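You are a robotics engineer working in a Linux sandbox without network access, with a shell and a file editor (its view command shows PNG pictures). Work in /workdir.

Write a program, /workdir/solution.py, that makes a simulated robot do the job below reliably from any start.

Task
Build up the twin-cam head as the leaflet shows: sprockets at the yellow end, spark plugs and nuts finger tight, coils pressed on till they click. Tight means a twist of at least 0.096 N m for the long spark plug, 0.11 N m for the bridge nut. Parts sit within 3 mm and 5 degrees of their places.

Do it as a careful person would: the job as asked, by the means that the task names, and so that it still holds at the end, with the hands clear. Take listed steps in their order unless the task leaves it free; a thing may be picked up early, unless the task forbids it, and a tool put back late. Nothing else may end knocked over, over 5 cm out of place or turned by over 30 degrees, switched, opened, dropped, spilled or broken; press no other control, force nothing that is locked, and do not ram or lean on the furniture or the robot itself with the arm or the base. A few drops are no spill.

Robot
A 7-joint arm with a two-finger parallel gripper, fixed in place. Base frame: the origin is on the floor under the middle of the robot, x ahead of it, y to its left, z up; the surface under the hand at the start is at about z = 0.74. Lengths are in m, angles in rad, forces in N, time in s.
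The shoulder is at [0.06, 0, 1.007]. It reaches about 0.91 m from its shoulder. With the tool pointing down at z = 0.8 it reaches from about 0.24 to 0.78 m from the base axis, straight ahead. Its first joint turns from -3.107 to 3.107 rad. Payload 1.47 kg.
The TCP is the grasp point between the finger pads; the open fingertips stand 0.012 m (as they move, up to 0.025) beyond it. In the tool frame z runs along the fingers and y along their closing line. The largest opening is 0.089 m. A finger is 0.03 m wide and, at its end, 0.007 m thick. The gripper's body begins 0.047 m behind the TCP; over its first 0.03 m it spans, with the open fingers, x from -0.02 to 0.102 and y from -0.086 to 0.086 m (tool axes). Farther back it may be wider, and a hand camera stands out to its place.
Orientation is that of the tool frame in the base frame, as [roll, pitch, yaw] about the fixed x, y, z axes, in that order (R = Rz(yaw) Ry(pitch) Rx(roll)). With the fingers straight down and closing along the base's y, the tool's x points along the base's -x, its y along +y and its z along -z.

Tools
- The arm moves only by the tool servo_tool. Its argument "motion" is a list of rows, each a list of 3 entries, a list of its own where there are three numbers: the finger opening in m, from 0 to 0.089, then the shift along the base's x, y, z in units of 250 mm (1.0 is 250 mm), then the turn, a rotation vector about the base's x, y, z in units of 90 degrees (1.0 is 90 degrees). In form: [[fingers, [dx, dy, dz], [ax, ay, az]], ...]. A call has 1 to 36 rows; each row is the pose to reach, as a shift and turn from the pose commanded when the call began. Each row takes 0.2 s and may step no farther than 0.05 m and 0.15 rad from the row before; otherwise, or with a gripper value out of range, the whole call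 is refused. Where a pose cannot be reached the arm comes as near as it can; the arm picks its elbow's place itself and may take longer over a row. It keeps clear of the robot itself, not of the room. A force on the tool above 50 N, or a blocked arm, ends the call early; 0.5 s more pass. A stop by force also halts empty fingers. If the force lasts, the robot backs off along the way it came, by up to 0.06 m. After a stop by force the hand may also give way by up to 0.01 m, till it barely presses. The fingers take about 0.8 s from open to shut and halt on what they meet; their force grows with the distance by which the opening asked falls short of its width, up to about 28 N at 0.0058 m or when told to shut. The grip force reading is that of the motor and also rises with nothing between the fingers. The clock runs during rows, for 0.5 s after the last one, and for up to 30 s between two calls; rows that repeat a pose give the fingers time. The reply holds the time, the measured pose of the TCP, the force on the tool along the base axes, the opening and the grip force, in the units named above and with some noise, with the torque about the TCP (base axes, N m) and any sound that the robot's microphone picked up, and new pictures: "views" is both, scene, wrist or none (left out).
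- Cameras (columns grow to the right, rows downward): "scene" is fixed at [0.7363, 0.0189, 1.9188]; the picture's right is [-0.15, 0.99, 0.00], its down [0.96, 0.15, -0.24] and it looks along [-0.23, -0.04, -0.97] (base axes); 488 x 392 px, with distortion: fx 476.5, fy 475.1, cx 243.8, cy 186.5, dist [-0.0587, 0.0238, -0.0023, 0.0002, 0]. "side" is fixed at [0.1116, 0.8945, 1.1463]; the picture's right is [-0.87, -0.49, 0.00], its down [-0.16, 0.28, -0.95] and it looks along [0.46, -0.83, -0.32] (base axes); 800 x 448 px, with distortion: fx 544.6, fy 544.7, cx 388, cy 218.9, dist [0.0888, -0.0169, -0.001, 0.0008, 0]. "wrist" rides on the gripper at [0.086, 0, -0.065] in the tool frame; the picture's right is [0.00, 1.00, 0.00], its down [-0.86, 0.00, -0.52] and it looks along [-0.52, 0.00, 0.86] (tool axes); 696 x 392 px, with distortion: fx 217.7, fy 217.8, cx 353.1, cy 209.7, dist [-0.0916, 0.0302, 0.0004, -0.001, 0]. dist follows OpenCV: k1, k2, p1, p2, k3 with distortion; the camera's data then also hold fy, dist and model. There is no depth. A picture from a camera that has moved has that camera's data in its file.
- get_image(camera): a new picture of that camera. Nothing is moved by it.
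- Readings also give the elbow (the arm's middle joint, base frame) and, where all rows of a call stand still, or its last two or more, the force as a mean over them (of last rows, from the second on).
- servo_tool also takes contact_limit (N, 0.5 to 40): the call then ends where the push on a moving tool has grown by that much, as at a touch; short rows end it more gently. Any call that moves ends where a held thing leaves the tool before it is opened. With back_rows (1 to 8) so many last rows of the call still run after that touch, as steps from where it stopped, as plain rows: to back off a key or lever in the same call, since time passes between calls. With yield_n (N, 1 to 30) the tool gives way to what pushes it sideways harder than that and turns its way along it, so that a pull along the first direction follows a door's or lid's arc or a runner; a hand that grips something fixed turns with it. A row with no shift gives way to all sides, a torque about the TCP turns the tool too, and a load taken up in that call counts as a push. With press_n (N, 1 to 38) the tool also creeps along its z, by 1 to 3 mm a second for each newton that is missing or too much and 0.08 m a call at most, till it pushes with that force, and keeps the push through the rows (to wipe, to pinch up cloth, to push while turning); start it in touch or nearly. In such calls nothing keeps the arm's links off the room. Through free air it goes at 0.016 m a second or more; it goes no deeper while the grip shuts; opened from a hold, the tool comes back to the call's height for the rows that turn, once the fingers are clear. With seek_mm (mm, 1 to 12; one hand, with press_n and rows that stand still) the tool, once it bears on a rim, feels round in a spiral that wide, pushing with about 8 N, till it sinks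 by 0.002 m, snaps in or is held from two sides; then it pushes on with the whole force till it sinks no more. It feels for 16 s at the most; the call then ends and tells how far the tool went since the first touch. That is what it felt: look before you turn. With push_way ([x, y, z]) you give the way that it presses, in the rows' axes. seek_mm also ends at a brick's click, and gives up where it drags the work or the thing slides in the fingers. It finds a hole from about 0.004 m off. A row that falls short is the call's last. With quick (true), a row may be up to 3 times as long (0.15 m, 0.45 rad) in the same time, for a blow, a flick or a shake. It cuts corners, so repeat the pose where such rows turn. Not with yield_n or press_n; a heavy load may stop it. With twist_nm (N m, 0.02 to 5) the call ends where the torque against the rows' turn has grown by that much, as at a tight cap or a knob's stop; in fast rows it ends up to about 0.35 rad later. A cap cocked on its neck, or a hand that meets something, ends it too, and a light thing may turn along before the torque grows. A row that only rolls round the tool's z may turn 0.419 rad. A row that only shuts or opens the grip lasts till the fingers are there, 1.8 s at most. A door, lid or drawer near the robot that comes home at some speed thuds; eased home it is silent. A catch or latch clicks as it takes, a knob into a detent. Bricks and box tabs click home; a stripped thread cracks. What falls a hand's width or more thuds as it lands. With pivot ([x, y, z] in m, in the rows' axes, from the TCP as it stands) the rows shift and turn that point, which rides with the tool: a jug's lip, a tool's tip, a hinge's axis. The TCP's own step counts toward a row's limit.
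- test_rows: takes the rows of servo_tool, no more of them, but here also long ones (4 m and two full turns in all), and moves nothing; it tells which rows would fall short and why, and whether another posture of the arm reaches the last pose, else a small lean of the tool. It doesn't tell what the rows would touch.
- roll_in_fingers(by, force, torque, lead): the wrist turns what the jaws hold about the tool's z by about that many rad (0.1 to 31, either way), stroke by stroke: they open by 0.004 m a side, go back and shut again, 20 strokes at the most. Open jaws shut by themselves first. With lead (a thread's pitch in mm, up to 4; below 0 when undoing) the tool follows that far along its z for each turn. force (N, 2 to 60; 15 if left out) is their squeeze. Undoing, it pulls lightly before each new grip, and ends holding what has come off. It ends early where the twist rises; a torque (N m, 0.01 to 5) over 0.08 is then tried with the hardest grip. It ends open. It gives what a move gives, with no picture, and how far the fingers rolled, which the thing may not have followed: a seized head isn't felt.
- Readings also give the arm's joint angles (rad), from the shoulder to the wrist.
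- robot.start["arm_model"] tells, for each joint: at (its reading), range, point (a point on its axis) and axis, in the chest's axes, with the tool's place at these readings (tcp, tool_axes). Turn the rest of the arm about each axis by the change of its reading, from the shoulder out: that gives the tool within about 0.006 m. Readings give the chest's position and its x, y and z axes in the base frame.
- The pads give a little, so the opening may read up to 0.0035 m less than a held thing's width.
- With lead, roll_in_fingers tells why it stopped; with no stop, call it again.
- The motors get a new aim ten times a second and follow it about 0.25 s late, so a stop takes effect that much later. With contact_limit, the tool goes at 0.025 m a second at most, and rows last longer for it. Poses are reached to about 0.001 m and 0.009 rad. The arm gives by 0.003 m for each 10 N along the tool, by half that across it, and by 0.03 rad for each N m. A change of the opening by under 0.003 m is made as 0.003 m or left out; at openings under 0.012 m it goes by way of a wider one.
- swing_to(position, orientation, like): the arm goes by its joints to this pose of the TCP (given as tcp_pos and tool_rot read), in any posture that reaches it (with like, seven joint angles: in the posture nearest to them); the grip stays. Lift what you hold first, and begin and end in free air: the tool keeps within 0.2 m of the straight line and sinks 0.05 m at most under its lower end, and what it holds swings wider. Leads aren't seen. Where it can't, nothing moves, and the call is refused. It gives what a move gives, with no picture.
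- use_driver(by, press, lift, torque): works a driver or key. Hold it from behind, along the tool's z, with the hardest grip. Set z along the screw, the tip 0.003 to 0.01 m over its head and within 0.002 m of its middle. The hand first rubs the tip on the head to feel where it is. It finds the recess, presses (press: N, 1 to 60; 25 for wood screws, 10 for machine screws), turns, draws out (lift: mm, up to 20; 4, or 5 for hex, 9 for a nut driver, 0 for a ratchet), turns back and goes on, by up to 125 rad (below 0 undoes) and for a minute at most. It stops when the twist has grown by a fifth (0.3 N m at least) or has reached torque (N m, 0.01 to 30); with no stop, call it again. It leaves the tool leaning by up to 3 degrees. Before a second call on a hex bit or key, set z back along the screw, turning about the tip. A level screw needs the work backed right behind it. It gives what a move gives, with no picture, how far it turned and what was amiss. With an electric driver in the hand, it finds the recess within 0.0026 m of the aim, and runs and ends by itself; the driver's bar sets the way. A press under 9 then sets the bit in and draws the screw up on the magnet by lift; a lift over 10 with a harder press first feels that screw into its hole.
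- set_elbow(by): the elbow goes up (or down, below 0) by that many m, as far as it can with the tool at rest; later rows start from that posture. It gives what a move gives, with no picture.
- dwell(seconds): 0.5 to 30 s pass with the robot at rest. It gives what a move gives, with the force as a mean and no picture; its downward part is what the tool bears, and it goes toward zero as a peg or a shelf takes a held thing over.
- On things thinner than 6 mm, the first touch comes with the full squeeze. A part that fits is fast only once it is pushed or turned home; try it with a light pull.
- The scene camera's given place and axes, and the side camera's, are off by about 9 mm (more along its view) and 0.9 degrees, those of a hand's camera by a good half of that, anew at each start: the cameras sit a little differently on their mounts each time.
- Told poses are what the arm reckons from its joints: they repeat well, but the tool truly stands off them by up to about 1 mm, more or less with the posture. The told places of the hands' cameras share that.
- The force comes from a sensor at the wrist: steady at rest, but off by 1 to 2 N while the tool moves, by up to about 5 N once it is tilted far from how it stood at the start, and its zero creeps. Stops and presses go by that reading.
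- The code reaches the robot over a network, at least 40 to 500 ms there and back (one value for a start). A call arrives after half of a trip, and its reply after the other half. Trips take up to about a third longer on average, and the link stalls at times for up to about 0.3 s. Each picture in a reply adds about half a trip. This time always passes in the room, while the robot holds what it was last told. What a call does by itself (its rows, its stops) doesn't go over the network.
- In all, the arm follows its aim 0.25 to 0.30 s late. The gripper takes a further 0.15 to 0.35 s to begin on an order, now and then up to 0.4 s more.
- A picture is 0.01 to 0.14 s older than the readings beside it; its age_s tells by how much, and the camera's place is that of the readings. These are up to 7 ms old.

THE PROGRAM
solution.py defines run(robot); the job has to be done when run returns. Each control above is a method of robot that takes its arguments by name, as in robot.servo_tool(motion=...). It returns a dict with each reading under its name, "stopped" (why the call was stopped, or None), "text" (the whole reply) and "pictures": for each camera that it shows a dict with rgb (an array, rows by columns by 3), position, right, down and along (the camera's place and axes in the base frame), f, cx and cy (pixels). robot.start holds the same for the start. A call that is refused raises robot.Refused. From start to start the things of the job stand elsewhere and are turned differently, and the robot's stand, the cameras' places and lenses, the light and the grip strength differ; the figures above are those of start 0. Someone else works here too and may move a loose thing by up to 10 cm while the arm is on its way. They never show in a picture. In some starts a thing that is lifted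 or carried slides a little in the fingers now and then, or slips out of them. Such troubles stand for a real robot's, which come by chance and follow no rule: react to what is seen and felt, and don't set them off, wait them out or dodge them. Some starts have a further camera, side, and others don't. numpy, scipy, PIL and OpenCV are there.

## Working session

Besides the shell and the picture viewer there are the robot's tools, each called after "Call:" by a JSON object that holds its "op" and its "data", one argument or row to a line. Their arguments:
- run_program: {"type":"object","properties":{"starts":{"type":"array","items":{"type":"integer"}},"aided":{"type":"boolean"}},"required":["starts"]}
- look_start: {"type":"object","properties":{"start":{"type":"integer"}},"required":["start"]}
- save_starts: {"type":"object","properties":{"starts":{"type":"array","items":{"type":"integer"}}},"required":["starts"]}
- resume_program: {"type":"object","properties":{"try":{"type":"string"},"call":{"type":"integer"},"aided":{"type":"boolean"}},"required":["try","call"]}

Start 0 reads:
time: 0.0
tcp_pos: [0.4092, 0.1796, 1.062]
tool_rot: [3.141, 0.0, -3.141]
wrist_force: [0.0, 0.0, 0.0]
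ft_torque: [0.0, 0.0, 0.0]
finger_gap: 0.0888
grasp_force: 0.0
joint angles: [1.237, -0.377, -0.632, 2.063, -0.223, 1.395, -2.461]
elbow: [0.0672, -0.0752, 1.2949]
chest position: [-0.0001, 0.0, 1.0068]
chest axes: [[1.0, -0.0004, 0.0], [0.0004, 1.0, 0.0], [0.0, 0.0, 1.0]]
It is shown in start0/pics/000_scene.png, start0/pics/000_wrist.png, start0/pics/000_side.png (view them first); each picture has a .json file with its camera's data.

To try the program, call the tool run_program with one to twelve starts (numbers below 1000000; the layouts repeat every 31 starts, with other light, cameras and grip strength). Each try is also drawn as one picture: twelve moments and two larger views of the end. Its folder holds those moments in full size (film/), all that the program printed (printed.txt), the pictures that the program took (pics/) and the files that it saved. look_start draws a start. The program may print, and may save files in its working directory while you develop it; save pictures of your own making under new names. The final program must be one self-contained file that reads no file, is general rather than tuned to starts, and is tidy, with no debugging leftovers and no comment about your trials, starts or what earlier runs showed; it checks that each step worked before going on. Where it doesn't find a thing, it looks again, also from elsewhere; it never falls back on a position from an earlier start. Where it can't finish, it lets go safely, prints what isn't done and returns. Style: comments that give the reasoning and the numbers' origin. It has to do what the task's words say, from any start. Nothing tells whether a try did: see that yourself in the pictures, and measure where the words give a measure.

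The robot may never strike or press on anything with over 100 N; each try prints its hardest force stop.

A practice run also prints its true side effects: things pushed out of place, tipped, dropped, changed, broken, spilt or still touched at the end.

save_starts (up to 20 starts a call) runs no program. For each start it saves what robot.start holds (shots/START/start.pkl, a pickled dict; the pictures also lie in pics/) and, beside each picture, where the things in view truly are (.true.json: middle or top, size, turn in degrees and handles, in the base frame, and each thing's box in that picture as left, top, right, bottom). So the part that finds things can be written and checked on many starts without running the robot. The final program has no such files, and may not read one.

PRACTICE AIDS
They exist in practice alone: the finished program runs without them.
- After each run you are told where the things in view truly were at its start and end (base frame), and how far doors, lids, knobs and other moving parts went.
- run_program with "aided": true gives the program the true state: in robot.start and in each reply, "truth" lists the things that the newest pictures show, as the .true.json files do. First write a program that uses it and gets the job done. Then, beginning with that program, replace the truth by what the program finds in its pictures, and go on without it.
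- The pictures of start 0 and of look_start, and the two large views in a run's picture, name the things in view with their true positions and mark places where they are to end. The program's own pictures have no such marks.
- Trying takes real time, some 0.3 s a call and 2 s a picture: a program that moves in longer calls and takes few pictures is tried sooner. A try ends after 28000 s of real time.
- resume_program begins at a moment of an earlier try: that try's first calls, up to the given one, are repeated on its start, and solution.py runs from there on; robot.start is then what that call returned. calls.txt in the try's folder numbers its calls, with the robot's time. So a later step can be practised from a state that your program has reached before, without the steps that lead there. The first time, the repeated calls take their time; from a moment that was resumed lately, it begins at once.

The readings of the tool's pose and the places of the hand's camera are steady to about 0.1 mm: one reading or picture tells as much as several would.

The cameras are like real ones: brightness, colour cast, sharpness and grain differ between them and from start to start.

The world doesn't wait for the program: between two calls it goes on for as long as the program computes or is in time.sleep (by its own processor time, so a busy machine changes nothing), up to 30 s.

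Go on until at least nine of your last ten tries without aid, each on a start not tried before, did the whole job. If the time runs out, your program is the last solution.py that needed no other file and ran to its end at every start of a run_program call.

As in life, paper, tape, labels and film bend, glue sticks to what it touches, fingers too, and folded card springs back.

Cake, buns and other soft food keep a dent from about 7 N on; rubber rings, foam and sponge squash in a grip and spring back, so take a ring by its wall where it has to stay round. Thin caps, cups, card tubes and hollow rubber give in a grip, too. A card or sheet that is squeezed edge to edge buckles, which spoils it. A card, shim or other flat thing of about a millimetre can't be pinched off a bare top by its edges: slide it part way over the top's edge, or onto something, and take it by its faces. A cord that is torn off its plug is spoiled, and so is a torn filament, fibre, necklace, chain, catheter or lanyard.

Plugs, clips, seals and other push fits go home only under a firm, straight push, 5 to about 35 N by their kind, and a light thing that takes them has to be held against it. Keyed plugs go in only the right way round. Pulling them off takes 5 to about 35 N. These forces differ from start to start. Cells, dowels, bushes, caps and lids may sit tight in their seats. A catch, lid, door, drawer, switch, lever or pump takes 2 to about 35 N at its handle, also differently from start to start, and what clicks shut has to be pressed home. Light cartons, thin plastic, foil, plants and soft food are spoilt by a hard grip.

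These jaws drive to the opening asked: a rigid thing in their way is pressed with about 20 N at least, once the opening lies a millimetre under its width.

```bash
cd /workdir; ls -laR . | head -50; cat start0/pics/*.json; nproc; python3 --version
```

```text
.:
total 16
drwxr-xr-x  4 agent agent 4096 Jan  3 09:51 .
drwxr-xr-x 22 root  root  4096 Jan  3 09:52 ..
drwxr-xr-x  2 agent agent 4096 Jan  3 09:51 pics
drwxr-xr-x  3 agent agent 4096 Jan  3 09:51 start0

./pics:
total 8
drwxr-xr-x 2 agent agent 4096 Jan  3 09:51 .
drwxr-xr-x 4 agent agent 4096 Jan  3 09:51 ..

./start0:
total 12
drwxr-xr-x 3 agent agent 4096 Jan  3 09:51 .
drwxr-xr-x 4 agent agent 4096 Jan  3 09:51 ..
drwxr-xr-x 2 agent agent 4096 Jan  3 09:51 pics

./start0/pics:
total 1208
drwxr-xr-x 2 agent agent   4096 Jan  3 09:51 .
drwxr-xr-x 3 agent agent   4096 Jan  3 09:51 ..
-rw-r--r-- 1 agent agent    276 Jan  1  1970 000_scene.json
-rw-r--r-- 1 agent agent 270808 Jan  1  1970 000_scene.png
-rw-r--r-- 1 agent agent    276 Jan  1  1970 000_side.json
-rw-r--r-- 1 agent agent 549416 Jan  1  1970 000_side.png
-rw-r--r-- 1 agent agent    272 Jan  1  1970 000_wrist.json
-rw-r--r-- 1 agent agent 385048 Jan  1  1970 000_wrist.png
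{"position": [0.7363, 0.0189, 1.9188], "right": [-0.1508, 0.9886, 0.0], "down": [0.9607, 0.1465, -0.2357], "along": [-0.233, -0.0355, -0.9718], "f": 476.5, "cx": 243.8, "cy": 186.5, "fy": 475.1, "dist": [-0.0587, 0.0238, -0.0023, 0.0002, 0], "model": "radial", "age_s": 0.049}{"position": [0.1116, 0.8945, 1.1463], "right": [-0.8736, -0.4866, 0.0], "down": [-0.1558, 0.2798, -0.9473], "along": [0.461, -0.8276, -0.3202], "f": 544.6, "cx": 388.0, "cy": 218.9, "fy": 544.7, "dist": [0.0888, -0.0169, -0.001, 0.0008, 0], "model": "radial", "age_s": 0.102}{"position": [0.3228, 0.1798, 1.1271], "right": [-0.0004, 1.0, -0.0001], "down": [0.856, 0.0004, 0.5168], "along": [0.5168, 0.0001, -0.856], "f": 217.7, "cx": 353.1, "cy": 209.7, "fy": 217.8, "dist": [-0.0916, 0.0302, 0.0004, -0.001, 0], "model": "radial", "age_s": 0.034}2
Python 3.13.15
```

View /workdir/start0/pics/000_scene.png

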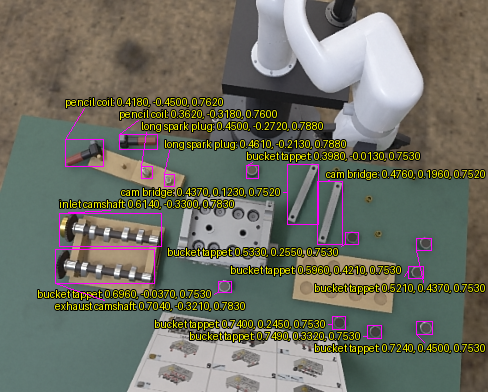

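View /workdir/start0/pics/000_wrist.png

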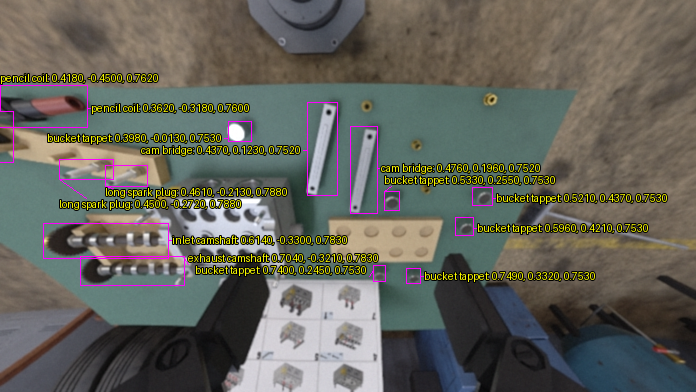

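View /workdir/start0/pics/000_side.png

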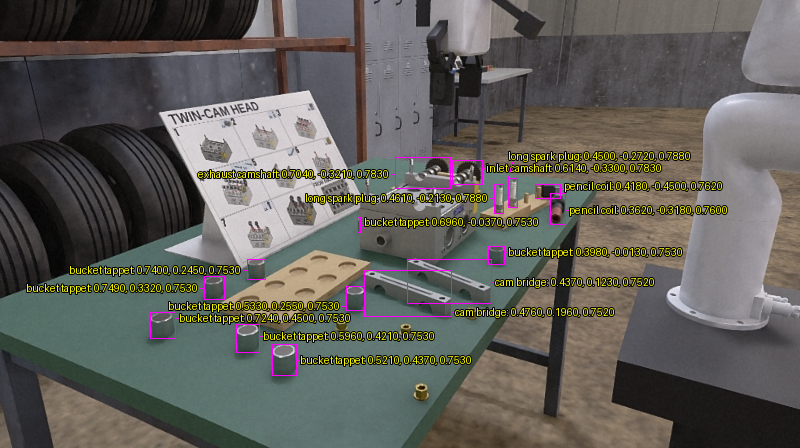

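Call:
{"op": "save_starts", "data": {
  "starts": [0,1,2,3,4,5,6,7,8,9,10,11,12,13,14,15]
}}

```text
shots/0: start.pkl, pics/000_scene.true.json, pics/000_wrist.true.json, pics/000_side.true.json
shots/1: start.pkl, pics/000_scene.true.json, pics/000_wrist.true.json, pics/000_side.true.json
shots/2: start.pkl, pics/000_scene.true.json, pics/000_wrist.true.json, pics/000_side.true.json
shots/3: start.pkl, pics/000_scene.true.json, pics/000_wrist.true.json, pics/000_side.true.json
shots/4: start.pkl, pics/000_scene.true.json, pics/000_wrist.true.json, pics/000_side.true.json
shots/5: start.pkl, pics/000_scene.true.json, pics/000_wrist.true.json, pics/000_side.true.json
shots/6: start.pkl, pics/000_scene.true.json, pics/000_wrist.true.json, pics/000_side.true.json
shots/7: start.pkl, pics/000_scene.true.json, pics/000_wrist.true.json, pics/000_side.true.json
shots/8: start.pkl, pics/000_scene.true.json, pics/000_wrist.true.json, pics/000_side.true.json
shots/9: start.pkl, pics/000_scene.true.json, pics/000_wrist.true.json, pics/000_side.true.json
shots/10: start.pkl, pics/000_scene.true.json, pics/000_wrist.true.json, pics/000_side.true.json
shots/11: start.pkl, pics/000_scene.true.json, pics/000_wrist.true.json, pics/000_side.true.json
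shots/12: start.pkl, pics/000_scene.true.json, pics/000_wrist.true.json, pics/000_side.true.json
shots/13: start.pkl, pics/000_scene.true.json, pics/000_wrist.true.json, pics/000_side.true.json
shots/14: start.pkl, pics/000_scene.true.json, pics/000_wrist.true.json, pics/000_side.true.json
shots/15: start.pkl, pics/000_scene.true.json, pics/000_wrist.true.json, pics/000_side.true.json
```

```bash
cd /workdir; ls -R shots/0; cat shots/0/pics/000_scene.true.json; echo; python3 -c "
import pickle
d=pickle.load(open('shots/0/start.pkl','rb'))
for k,v in d.items():
    if k=='pictures':
        for c,p in v.items():
            print(c,{a:(b if a!='rgb' else b.shape) for a,b in p.items()})
    else: print(k,':',v)
"; pip list 2>/dev/null; free -g
```

```text
shots/0:
pics
start.pkl

shots/0/pics:
000_scene.json
000_scene.png
000_scene.true.json
000_side.json
000_side.png
000_side.true.json
000_wrist.json
000_wrist.png
000_wrist.true.json
{"time_s": 0.0, "things": [{"name": "bucket tappet", "centre": [0.533, 0.255, 0.753], "size": [0.028, 0.028, 0.026], "yaw": 155.0, "tilt": 0, "foot_top_z": [0.74, 0.766], "box": [345, 232, 358, 244]}, {"name": "bucket tappet", "centre": [0.596, 0.421, 0.753], "size": [0.028, 0.028, 0.026], "yaw": -119.0, "tilt": 0, "foot_top_z": [0.74, 0.766], "box": [408, 266, 423, 278]}, {"name": "bucket tappet", "centre": [0.74, 0.245, 0.753], "size": [0.028, 0.028, 0.026], "yaw": -10.0, "tilt": 0, "foot_top_z": [0.74, 0.766], "box": [332, 316, 345, 329]}, {"name": "bucket tappet", "centre": [0.521, 0.437, 0.753], "size": [0.028, 0.028, 0.026], "yaw": -101.0, "tilt": 0, "foot_top_z": [0.74, 0.766], "box": [416, 238, 431, 250]}, {"name": "bucket tappet", "centre": [0.749, 0.332, 0.753], "size": [0.028, 0.028, 0.026], "yaw": 41.0, "tilt": 0, "foot_top_z":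 [0.74, 0.766], "box": [367, 325, 381, 338]}, {"name": "bucket tappet", "centre": [0.398, -0.013, 0.753], "size": [0.028, 0.028, 0.026], "yaw": -34.0, "tilt": 0, "foot_top_z": [0.74, 0.766], "box": [246, 165, 258, 178]}, {"name": "bucket tappet", "centre": [0.724, 0.45, 0.753], "size": [0.028, 0.028, 0.026], "yaw": 107.0, "tilt": 0, "foot_top_z": [0.74, 0.766], "box": [416, 321, 432, 334]}, {"name": "bucket tappet", "centre": [0.696, -0.037, 0.753], "size": [0.028, 0.028, 0.026], "yaw": 117.0, "tilt": 0, "foot_top_z": [0.74, 0.766], "box": [218, 281, 231, 292]}, {"name": "inlet camshaft", "centre": [0.614, -0.33, 0.783], "size": [0.246, 0.071, 0.071], "yaw": -90.0, "tilt": 0, "foot_top_z": [0.748, 0.819], "box": [59, 213, 161, 246]}, {"name": "exhaust camshaft", "centre": [0.704, -0.321, 0.783], "size": [0.229, 0.071, 0.071], "yaw": -90.0, "tilt": 0, "foot_top_z": [0.748, 0.819], "box": [55, 249, 154, 283]}, {"name": "cam bridge", "centre": [0.437, 0.123, 0.752], "size": [0.018, 0.16, 0.025], "yaw": -106.0, "tilt": 0, "foot_top_z": [0.74, 0.765], "box": [287, 164, 318, 224]}, {"name": "cam bridge", "centre": [0.476, 0.196, 0.752], "size": [0.018, 0.16, 0.025], "yaw": 80.0, "tilt": 0, "foot_top_z": [0.74, 0.765], "box": [317, 181, 342, 244]}, {"name": "long spark plug", "centre": [0.461, -0.213, 0.788], "size": [0.019, 0.019, 0.082], "yaw": -101.0, "tilt": 0, "foot_top_z": [0.747, 0.829], "box": [164, 174, 174, 186]}, {"name": "long spark plug", "centre": [0.45, -0.272, 0.788], "size": [0.019, 0.019, 0.082], "yaw": -101.0, "tilt": 0, "foot_top_z": [0.747, 0.829], "box": [141, 166, 152, 178]}, {"name": "pencil coil", "centre": [0.362, -0.318, 0.76], "size": [0.032, 0.043, 0.094], "yaw": -170.0, "tilt": 87, "foot_top_z": [0.736, 0.784], "box": [119, 134, 157, 149]}, {"name":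 "pencil coil", "centre": [0.418, -0.45, 0.762], "size": [0.032, 0.043, 0.094], "yaw": -63.0, "tilt": 76, "foot_top_z": [0.735, 0.788], "box": [65, 139, 103, 166]}]}
stopped : None
text : time: 0.0
tcp_pos: [0.4092, 0.1796, 1.062]
tool_rot: [3.141, 0.0, -3.141]
wrist_force: [0.0, 0.0, 0.0]
ft_torque: [0.0, 0.0, 0.0]
finger_gap: 0.0888
grasp_force: 0.0
joint angles: [1.237, -0.377, -0.632, 2.063, -0.223, 1.395, -2.461]
elbow: [0.0672, -0.0752, 1.2949]
chest position: [-0.0001, 0.0, 1.0068]
chest axes: [[1.0, -0.0004, 0.0], [0.0004, 1.0, 0.0], [0.0, 0.0, 1.0]]
time : 0.0
tcp_pos : [0.4092, 0.1796, 1.062]
tool_rot : [3.141, 0.0, -3.141]
wrist_force : [0.0, 0.0, 0.0]
ft_torque : [0.0, 0.0, 0.0]
finger_gap : 0.0888
grasp_force : 0.0
joint angles : [1.237, -0.377, -0.632, 2.063, -0.223, 1.395, -2.461]
elbow : [0.0672, -0.0752, 1.2949]
chest position : [-0.0001, 0.0, 1.0068]
chest axes : [[1.0, -0.0004, 0.0], [0.0004, 1.0, 0.0], [0.0, 0.0, 1.0]]
scene {'position': array([0.7363, 0.0189, 1.9188]), 'right': array([-0.1508,  0.9886,  0.    ]), 'down': array([ 0.9607,  0.1465, -0.2357]), 'along': array([-0.233 , -0.0355, -0.9718]), 'f': 476.5, 'cx': 243.8, 'cy': 186.5, 'fy': 475.1, 'dist': array([-0.0587,  0.0238, -0.0023,  0.0002,  0.    ]), 'model': 'radial', 'age_s': 0.049, 'rgb': (392, 488, 3)}
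wrist {'position': array([0.3228, 0.1798, 1.1271]), 'right': array([-4.e-04,  1.e+00, -1.e-04]), 'down': array([8.560e-01, 4.000e-04, 5.168e-01]), 'along': array([ 5.168e-01,  1.000e-04, -8.560e-01]), 'f': 217.7, 'cx': 353.1, 'cy': 209.7, 'fy': 217.8, 'dist': array([-0.0916,  0.0302,  0.0004, -0.001 ,  0.    ]), 'model': 'radial', 'age_s': 0.034, 'rgb': (392, 696, 3)}
side {'position': array([0.1116, 0.8945, 1.1463]), 'right': array([-0.8736, -0.4866,  0.    ]), 'down': array([-0.1558,  0.2798, -0.9473]), 'along': array([ 0.461 , -0.8276, -0.3202]), 'f': 544.6, 'cx': 388.0, 'cy': 218.9, 'fy': 544.7, 'dist': array([ 0.0888, -0.0169, -0.001 ,  0.0008,  0.    ]), 'model': 'radial', 'age_s': 0.102, 'rgb': (448, 800, 3)}
arm_model : {'at': [1.23691, -0.37769, -0.63181, 2.06228, -0.22323, 1.39382, -2.46179], 'range': [[-3.05433, 3.05433], [-2.02458, 2.05949], [-3.05433, 3.05433], [-0.05236, 3.15905], [-3.05433, 3.05433], [-1.65806, 3.10669], [-3.05433, 3.05433]], 'point': [[0.06, 0.0, 0.0], [0.06, 0.0, 0.0], [0.0246, -0.1021, 0.2724], [0.0668, -0.075, 0.288], [0.3502, 0.1319, 0.3019], [0.3502, 0.1319, 0.3019], [0.4093, 0.1796, 0.2049]], 'axis': [[0.0, 0.0, 1.0], [-0.9448, 0.3277, 0.0], [-0.1208, -0.3484, 0.9295], [-0.5825, 0.7831, 0.2178], [0.7656, 0.6186, -0.1764], [-0.6285, 0.7778, -0.0001], [-0.0002, -0.0003, -1.0]], 'slides': [False, False, False, False, False, False, False], 'tcp': [0.4092, 0.1796, 0.0551], 'tool_axes': [[-1.0, 0.0003, 0.0002], [0.0003, 1.0, -0.0003], [-0.0002, -0.0003, -1.0]]}
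               total        used        free      shared  buff/cache   available
Mem:               3           0           3           0           0           3
Swap:              0           0           0
```

Call:
{"op": "save_starts", "data": {
  "starts": [16,17,18,19,20]
}}

```text
shots/16: start.pkl, pics/000_scene.true.json, pics/000_wrist.true.json, pics/000_side.true.json
shots/17: start.pkl, pics/000_scene.true.json, pics/000_wrist.true.json, pics/000_side.true.json
shots/18: start.pkl, pics/000_scene.true.json, pics/000_wrist.true.json, pics/000_side.true.json
shots/19: start.pkl, pics/000_scene.true.json, pics/000_wrist.true.json, pics/000_side.true.json
shots/20: start.pkl, pics/000_scene.true.json, pics/000_wrist.true.json, pics/000_side.true.json
```

```bash
cd /workdir; mkdir -p v; python3 -c "
import cv2, numpy as np, scipy
print(cv2.__version__, np.__version__, scipy.__version__)
im=cv2.imread('shots/0/pics/000_side.png'); cv2.imwrite('v/a.png',cv2.resize(im,None,fx=2,fy=2,interpolation=cv2.INTER_CUBIC))
im=cv2.imread('shots/0/pics/000_scene.png'); cv2.imwrite('v/b.png',cv2.resize(im,None,fx=3,fy=3,interpolation=cv2.INTER_CUBIC))
"; python3 -c "import torch" ; python3 -c "import sklearn"; python3 -c "import matplotlib"; python3 -c "import numba"; which gcc g++ cc; lscpu | head -30
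```

```text
4.12.0 2.3.5 1.16.1Traceback (most recent call last):
  File "<string>", line 1, in <module>
    import torch
ModuleNotFoundError: No module named 'torch'
Traceback (most recent call last):
  File "<string>", line 1, in <module>
    import sklearn
ModuleNotFoundError: No module named 'sklearn'
Traceback (most recent call last):
  File "<string>", line 1, in <module>
    import matplotlib
ModuleNotFoundError: No module named 'matplotlib'
Traceback (most recent call last):
  File "<string>", line 1, in <module>
    import numba
ModuleNotFoundError: No module named 'numba'
which: no gcc in (/usr/local/sbin:/usr/local/bin:/usr/sbin:/usr/bin:/sbin:/bin)
which: no g++ in (/usr/local/sbin:/usr/local/bin:/usr/sbin:/usr/bin:/sbin:/bin)
which: no cc in (/usr/local/sbin:/usr/local/bin:/usr/sbin:/usr/bin:/sbin:/bin)
bash: lscpu: command not found
```

View /workdir/v/a.png

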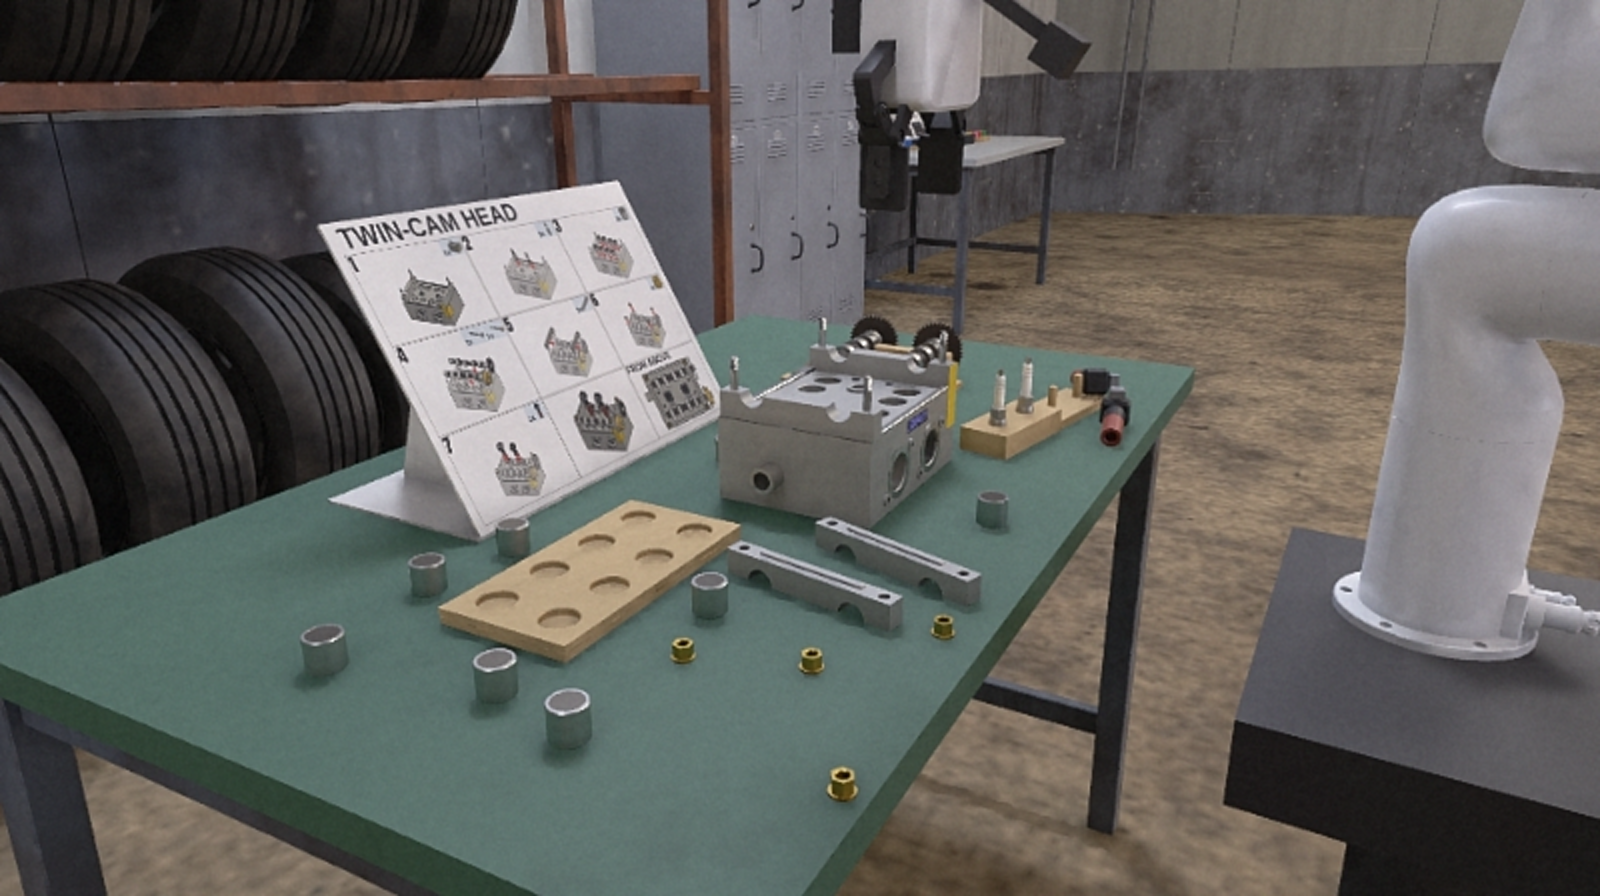

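View /workdir/v/b.png

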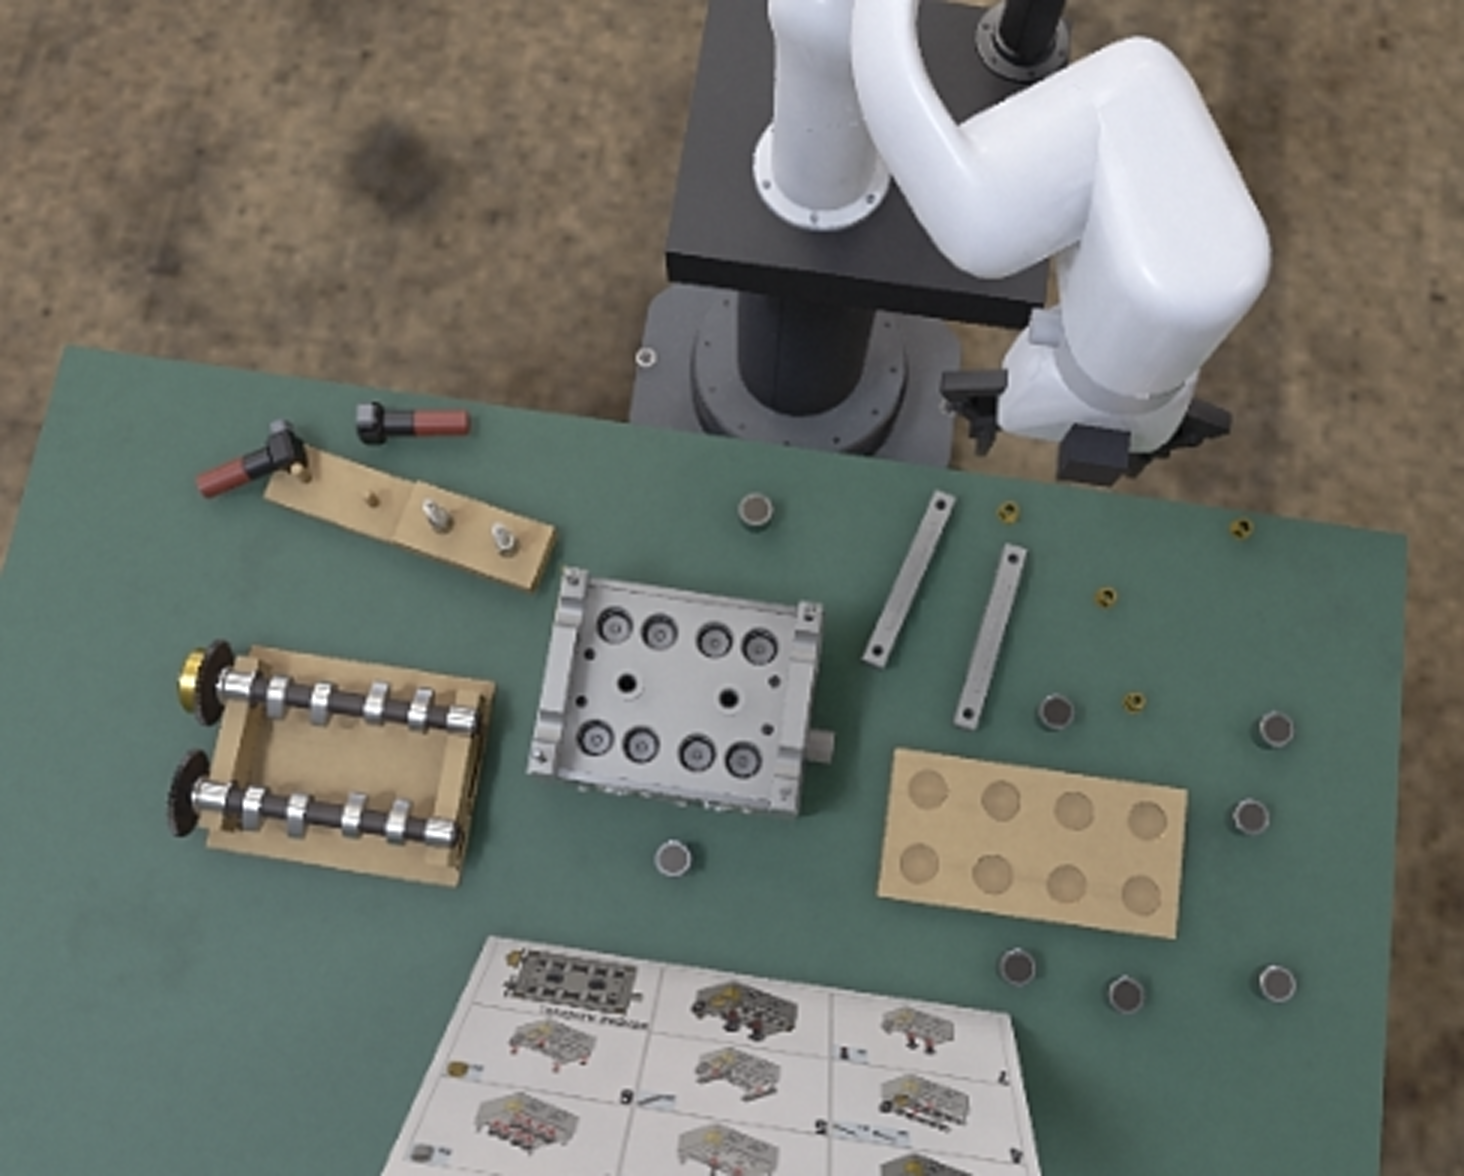

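```bash
cd /workdir; python3 -c "
import cv2, numpy as np
for g in range(2):
    ims=[]
    for s in range(1+g*9,10+g*9):
        im=cv2.imread(f'shots/{s}/pics/000_scene.png'); print(s,im.shape)
        c=np.zeros((440,640,3),np.uint8); k=min(440/im.shape[0],640/im.shape[1]); im=cv2.resize(im,None,fx=k,fy=k); c[:im.shape[0],:im.shape[1]]=im[:440,:640]
        cv2.putText(c,str(s),(5,25),0,1,(0,255,255),2); ims.append(c)
    cv2.imwrite(f'v/m{g}.png',np.vstack([np.hstack(ims[i*3:i*3+3]) for i in range(3)]))
"
```

```text
1 (392, 488, 3)
2 (392, 488, 3)
3 (392, 488, 3)
4 (392, 488, 3)
5 (392, 488, 3)
6 (392, 488, 3)
7 (392, 488, 3)
8 (392, 488, 3)
9 (392, 488, 3)
10 (392, 488, 3)
11 (392, 488, 3)
12 (392, 488, 3)
13 (392, 488, 3)
14 (392, 488, 3)
15 (392, 488, 3)
16 (392, 488, 3)
17 (392, 488, 3)
18 (392, 488, 3)
```

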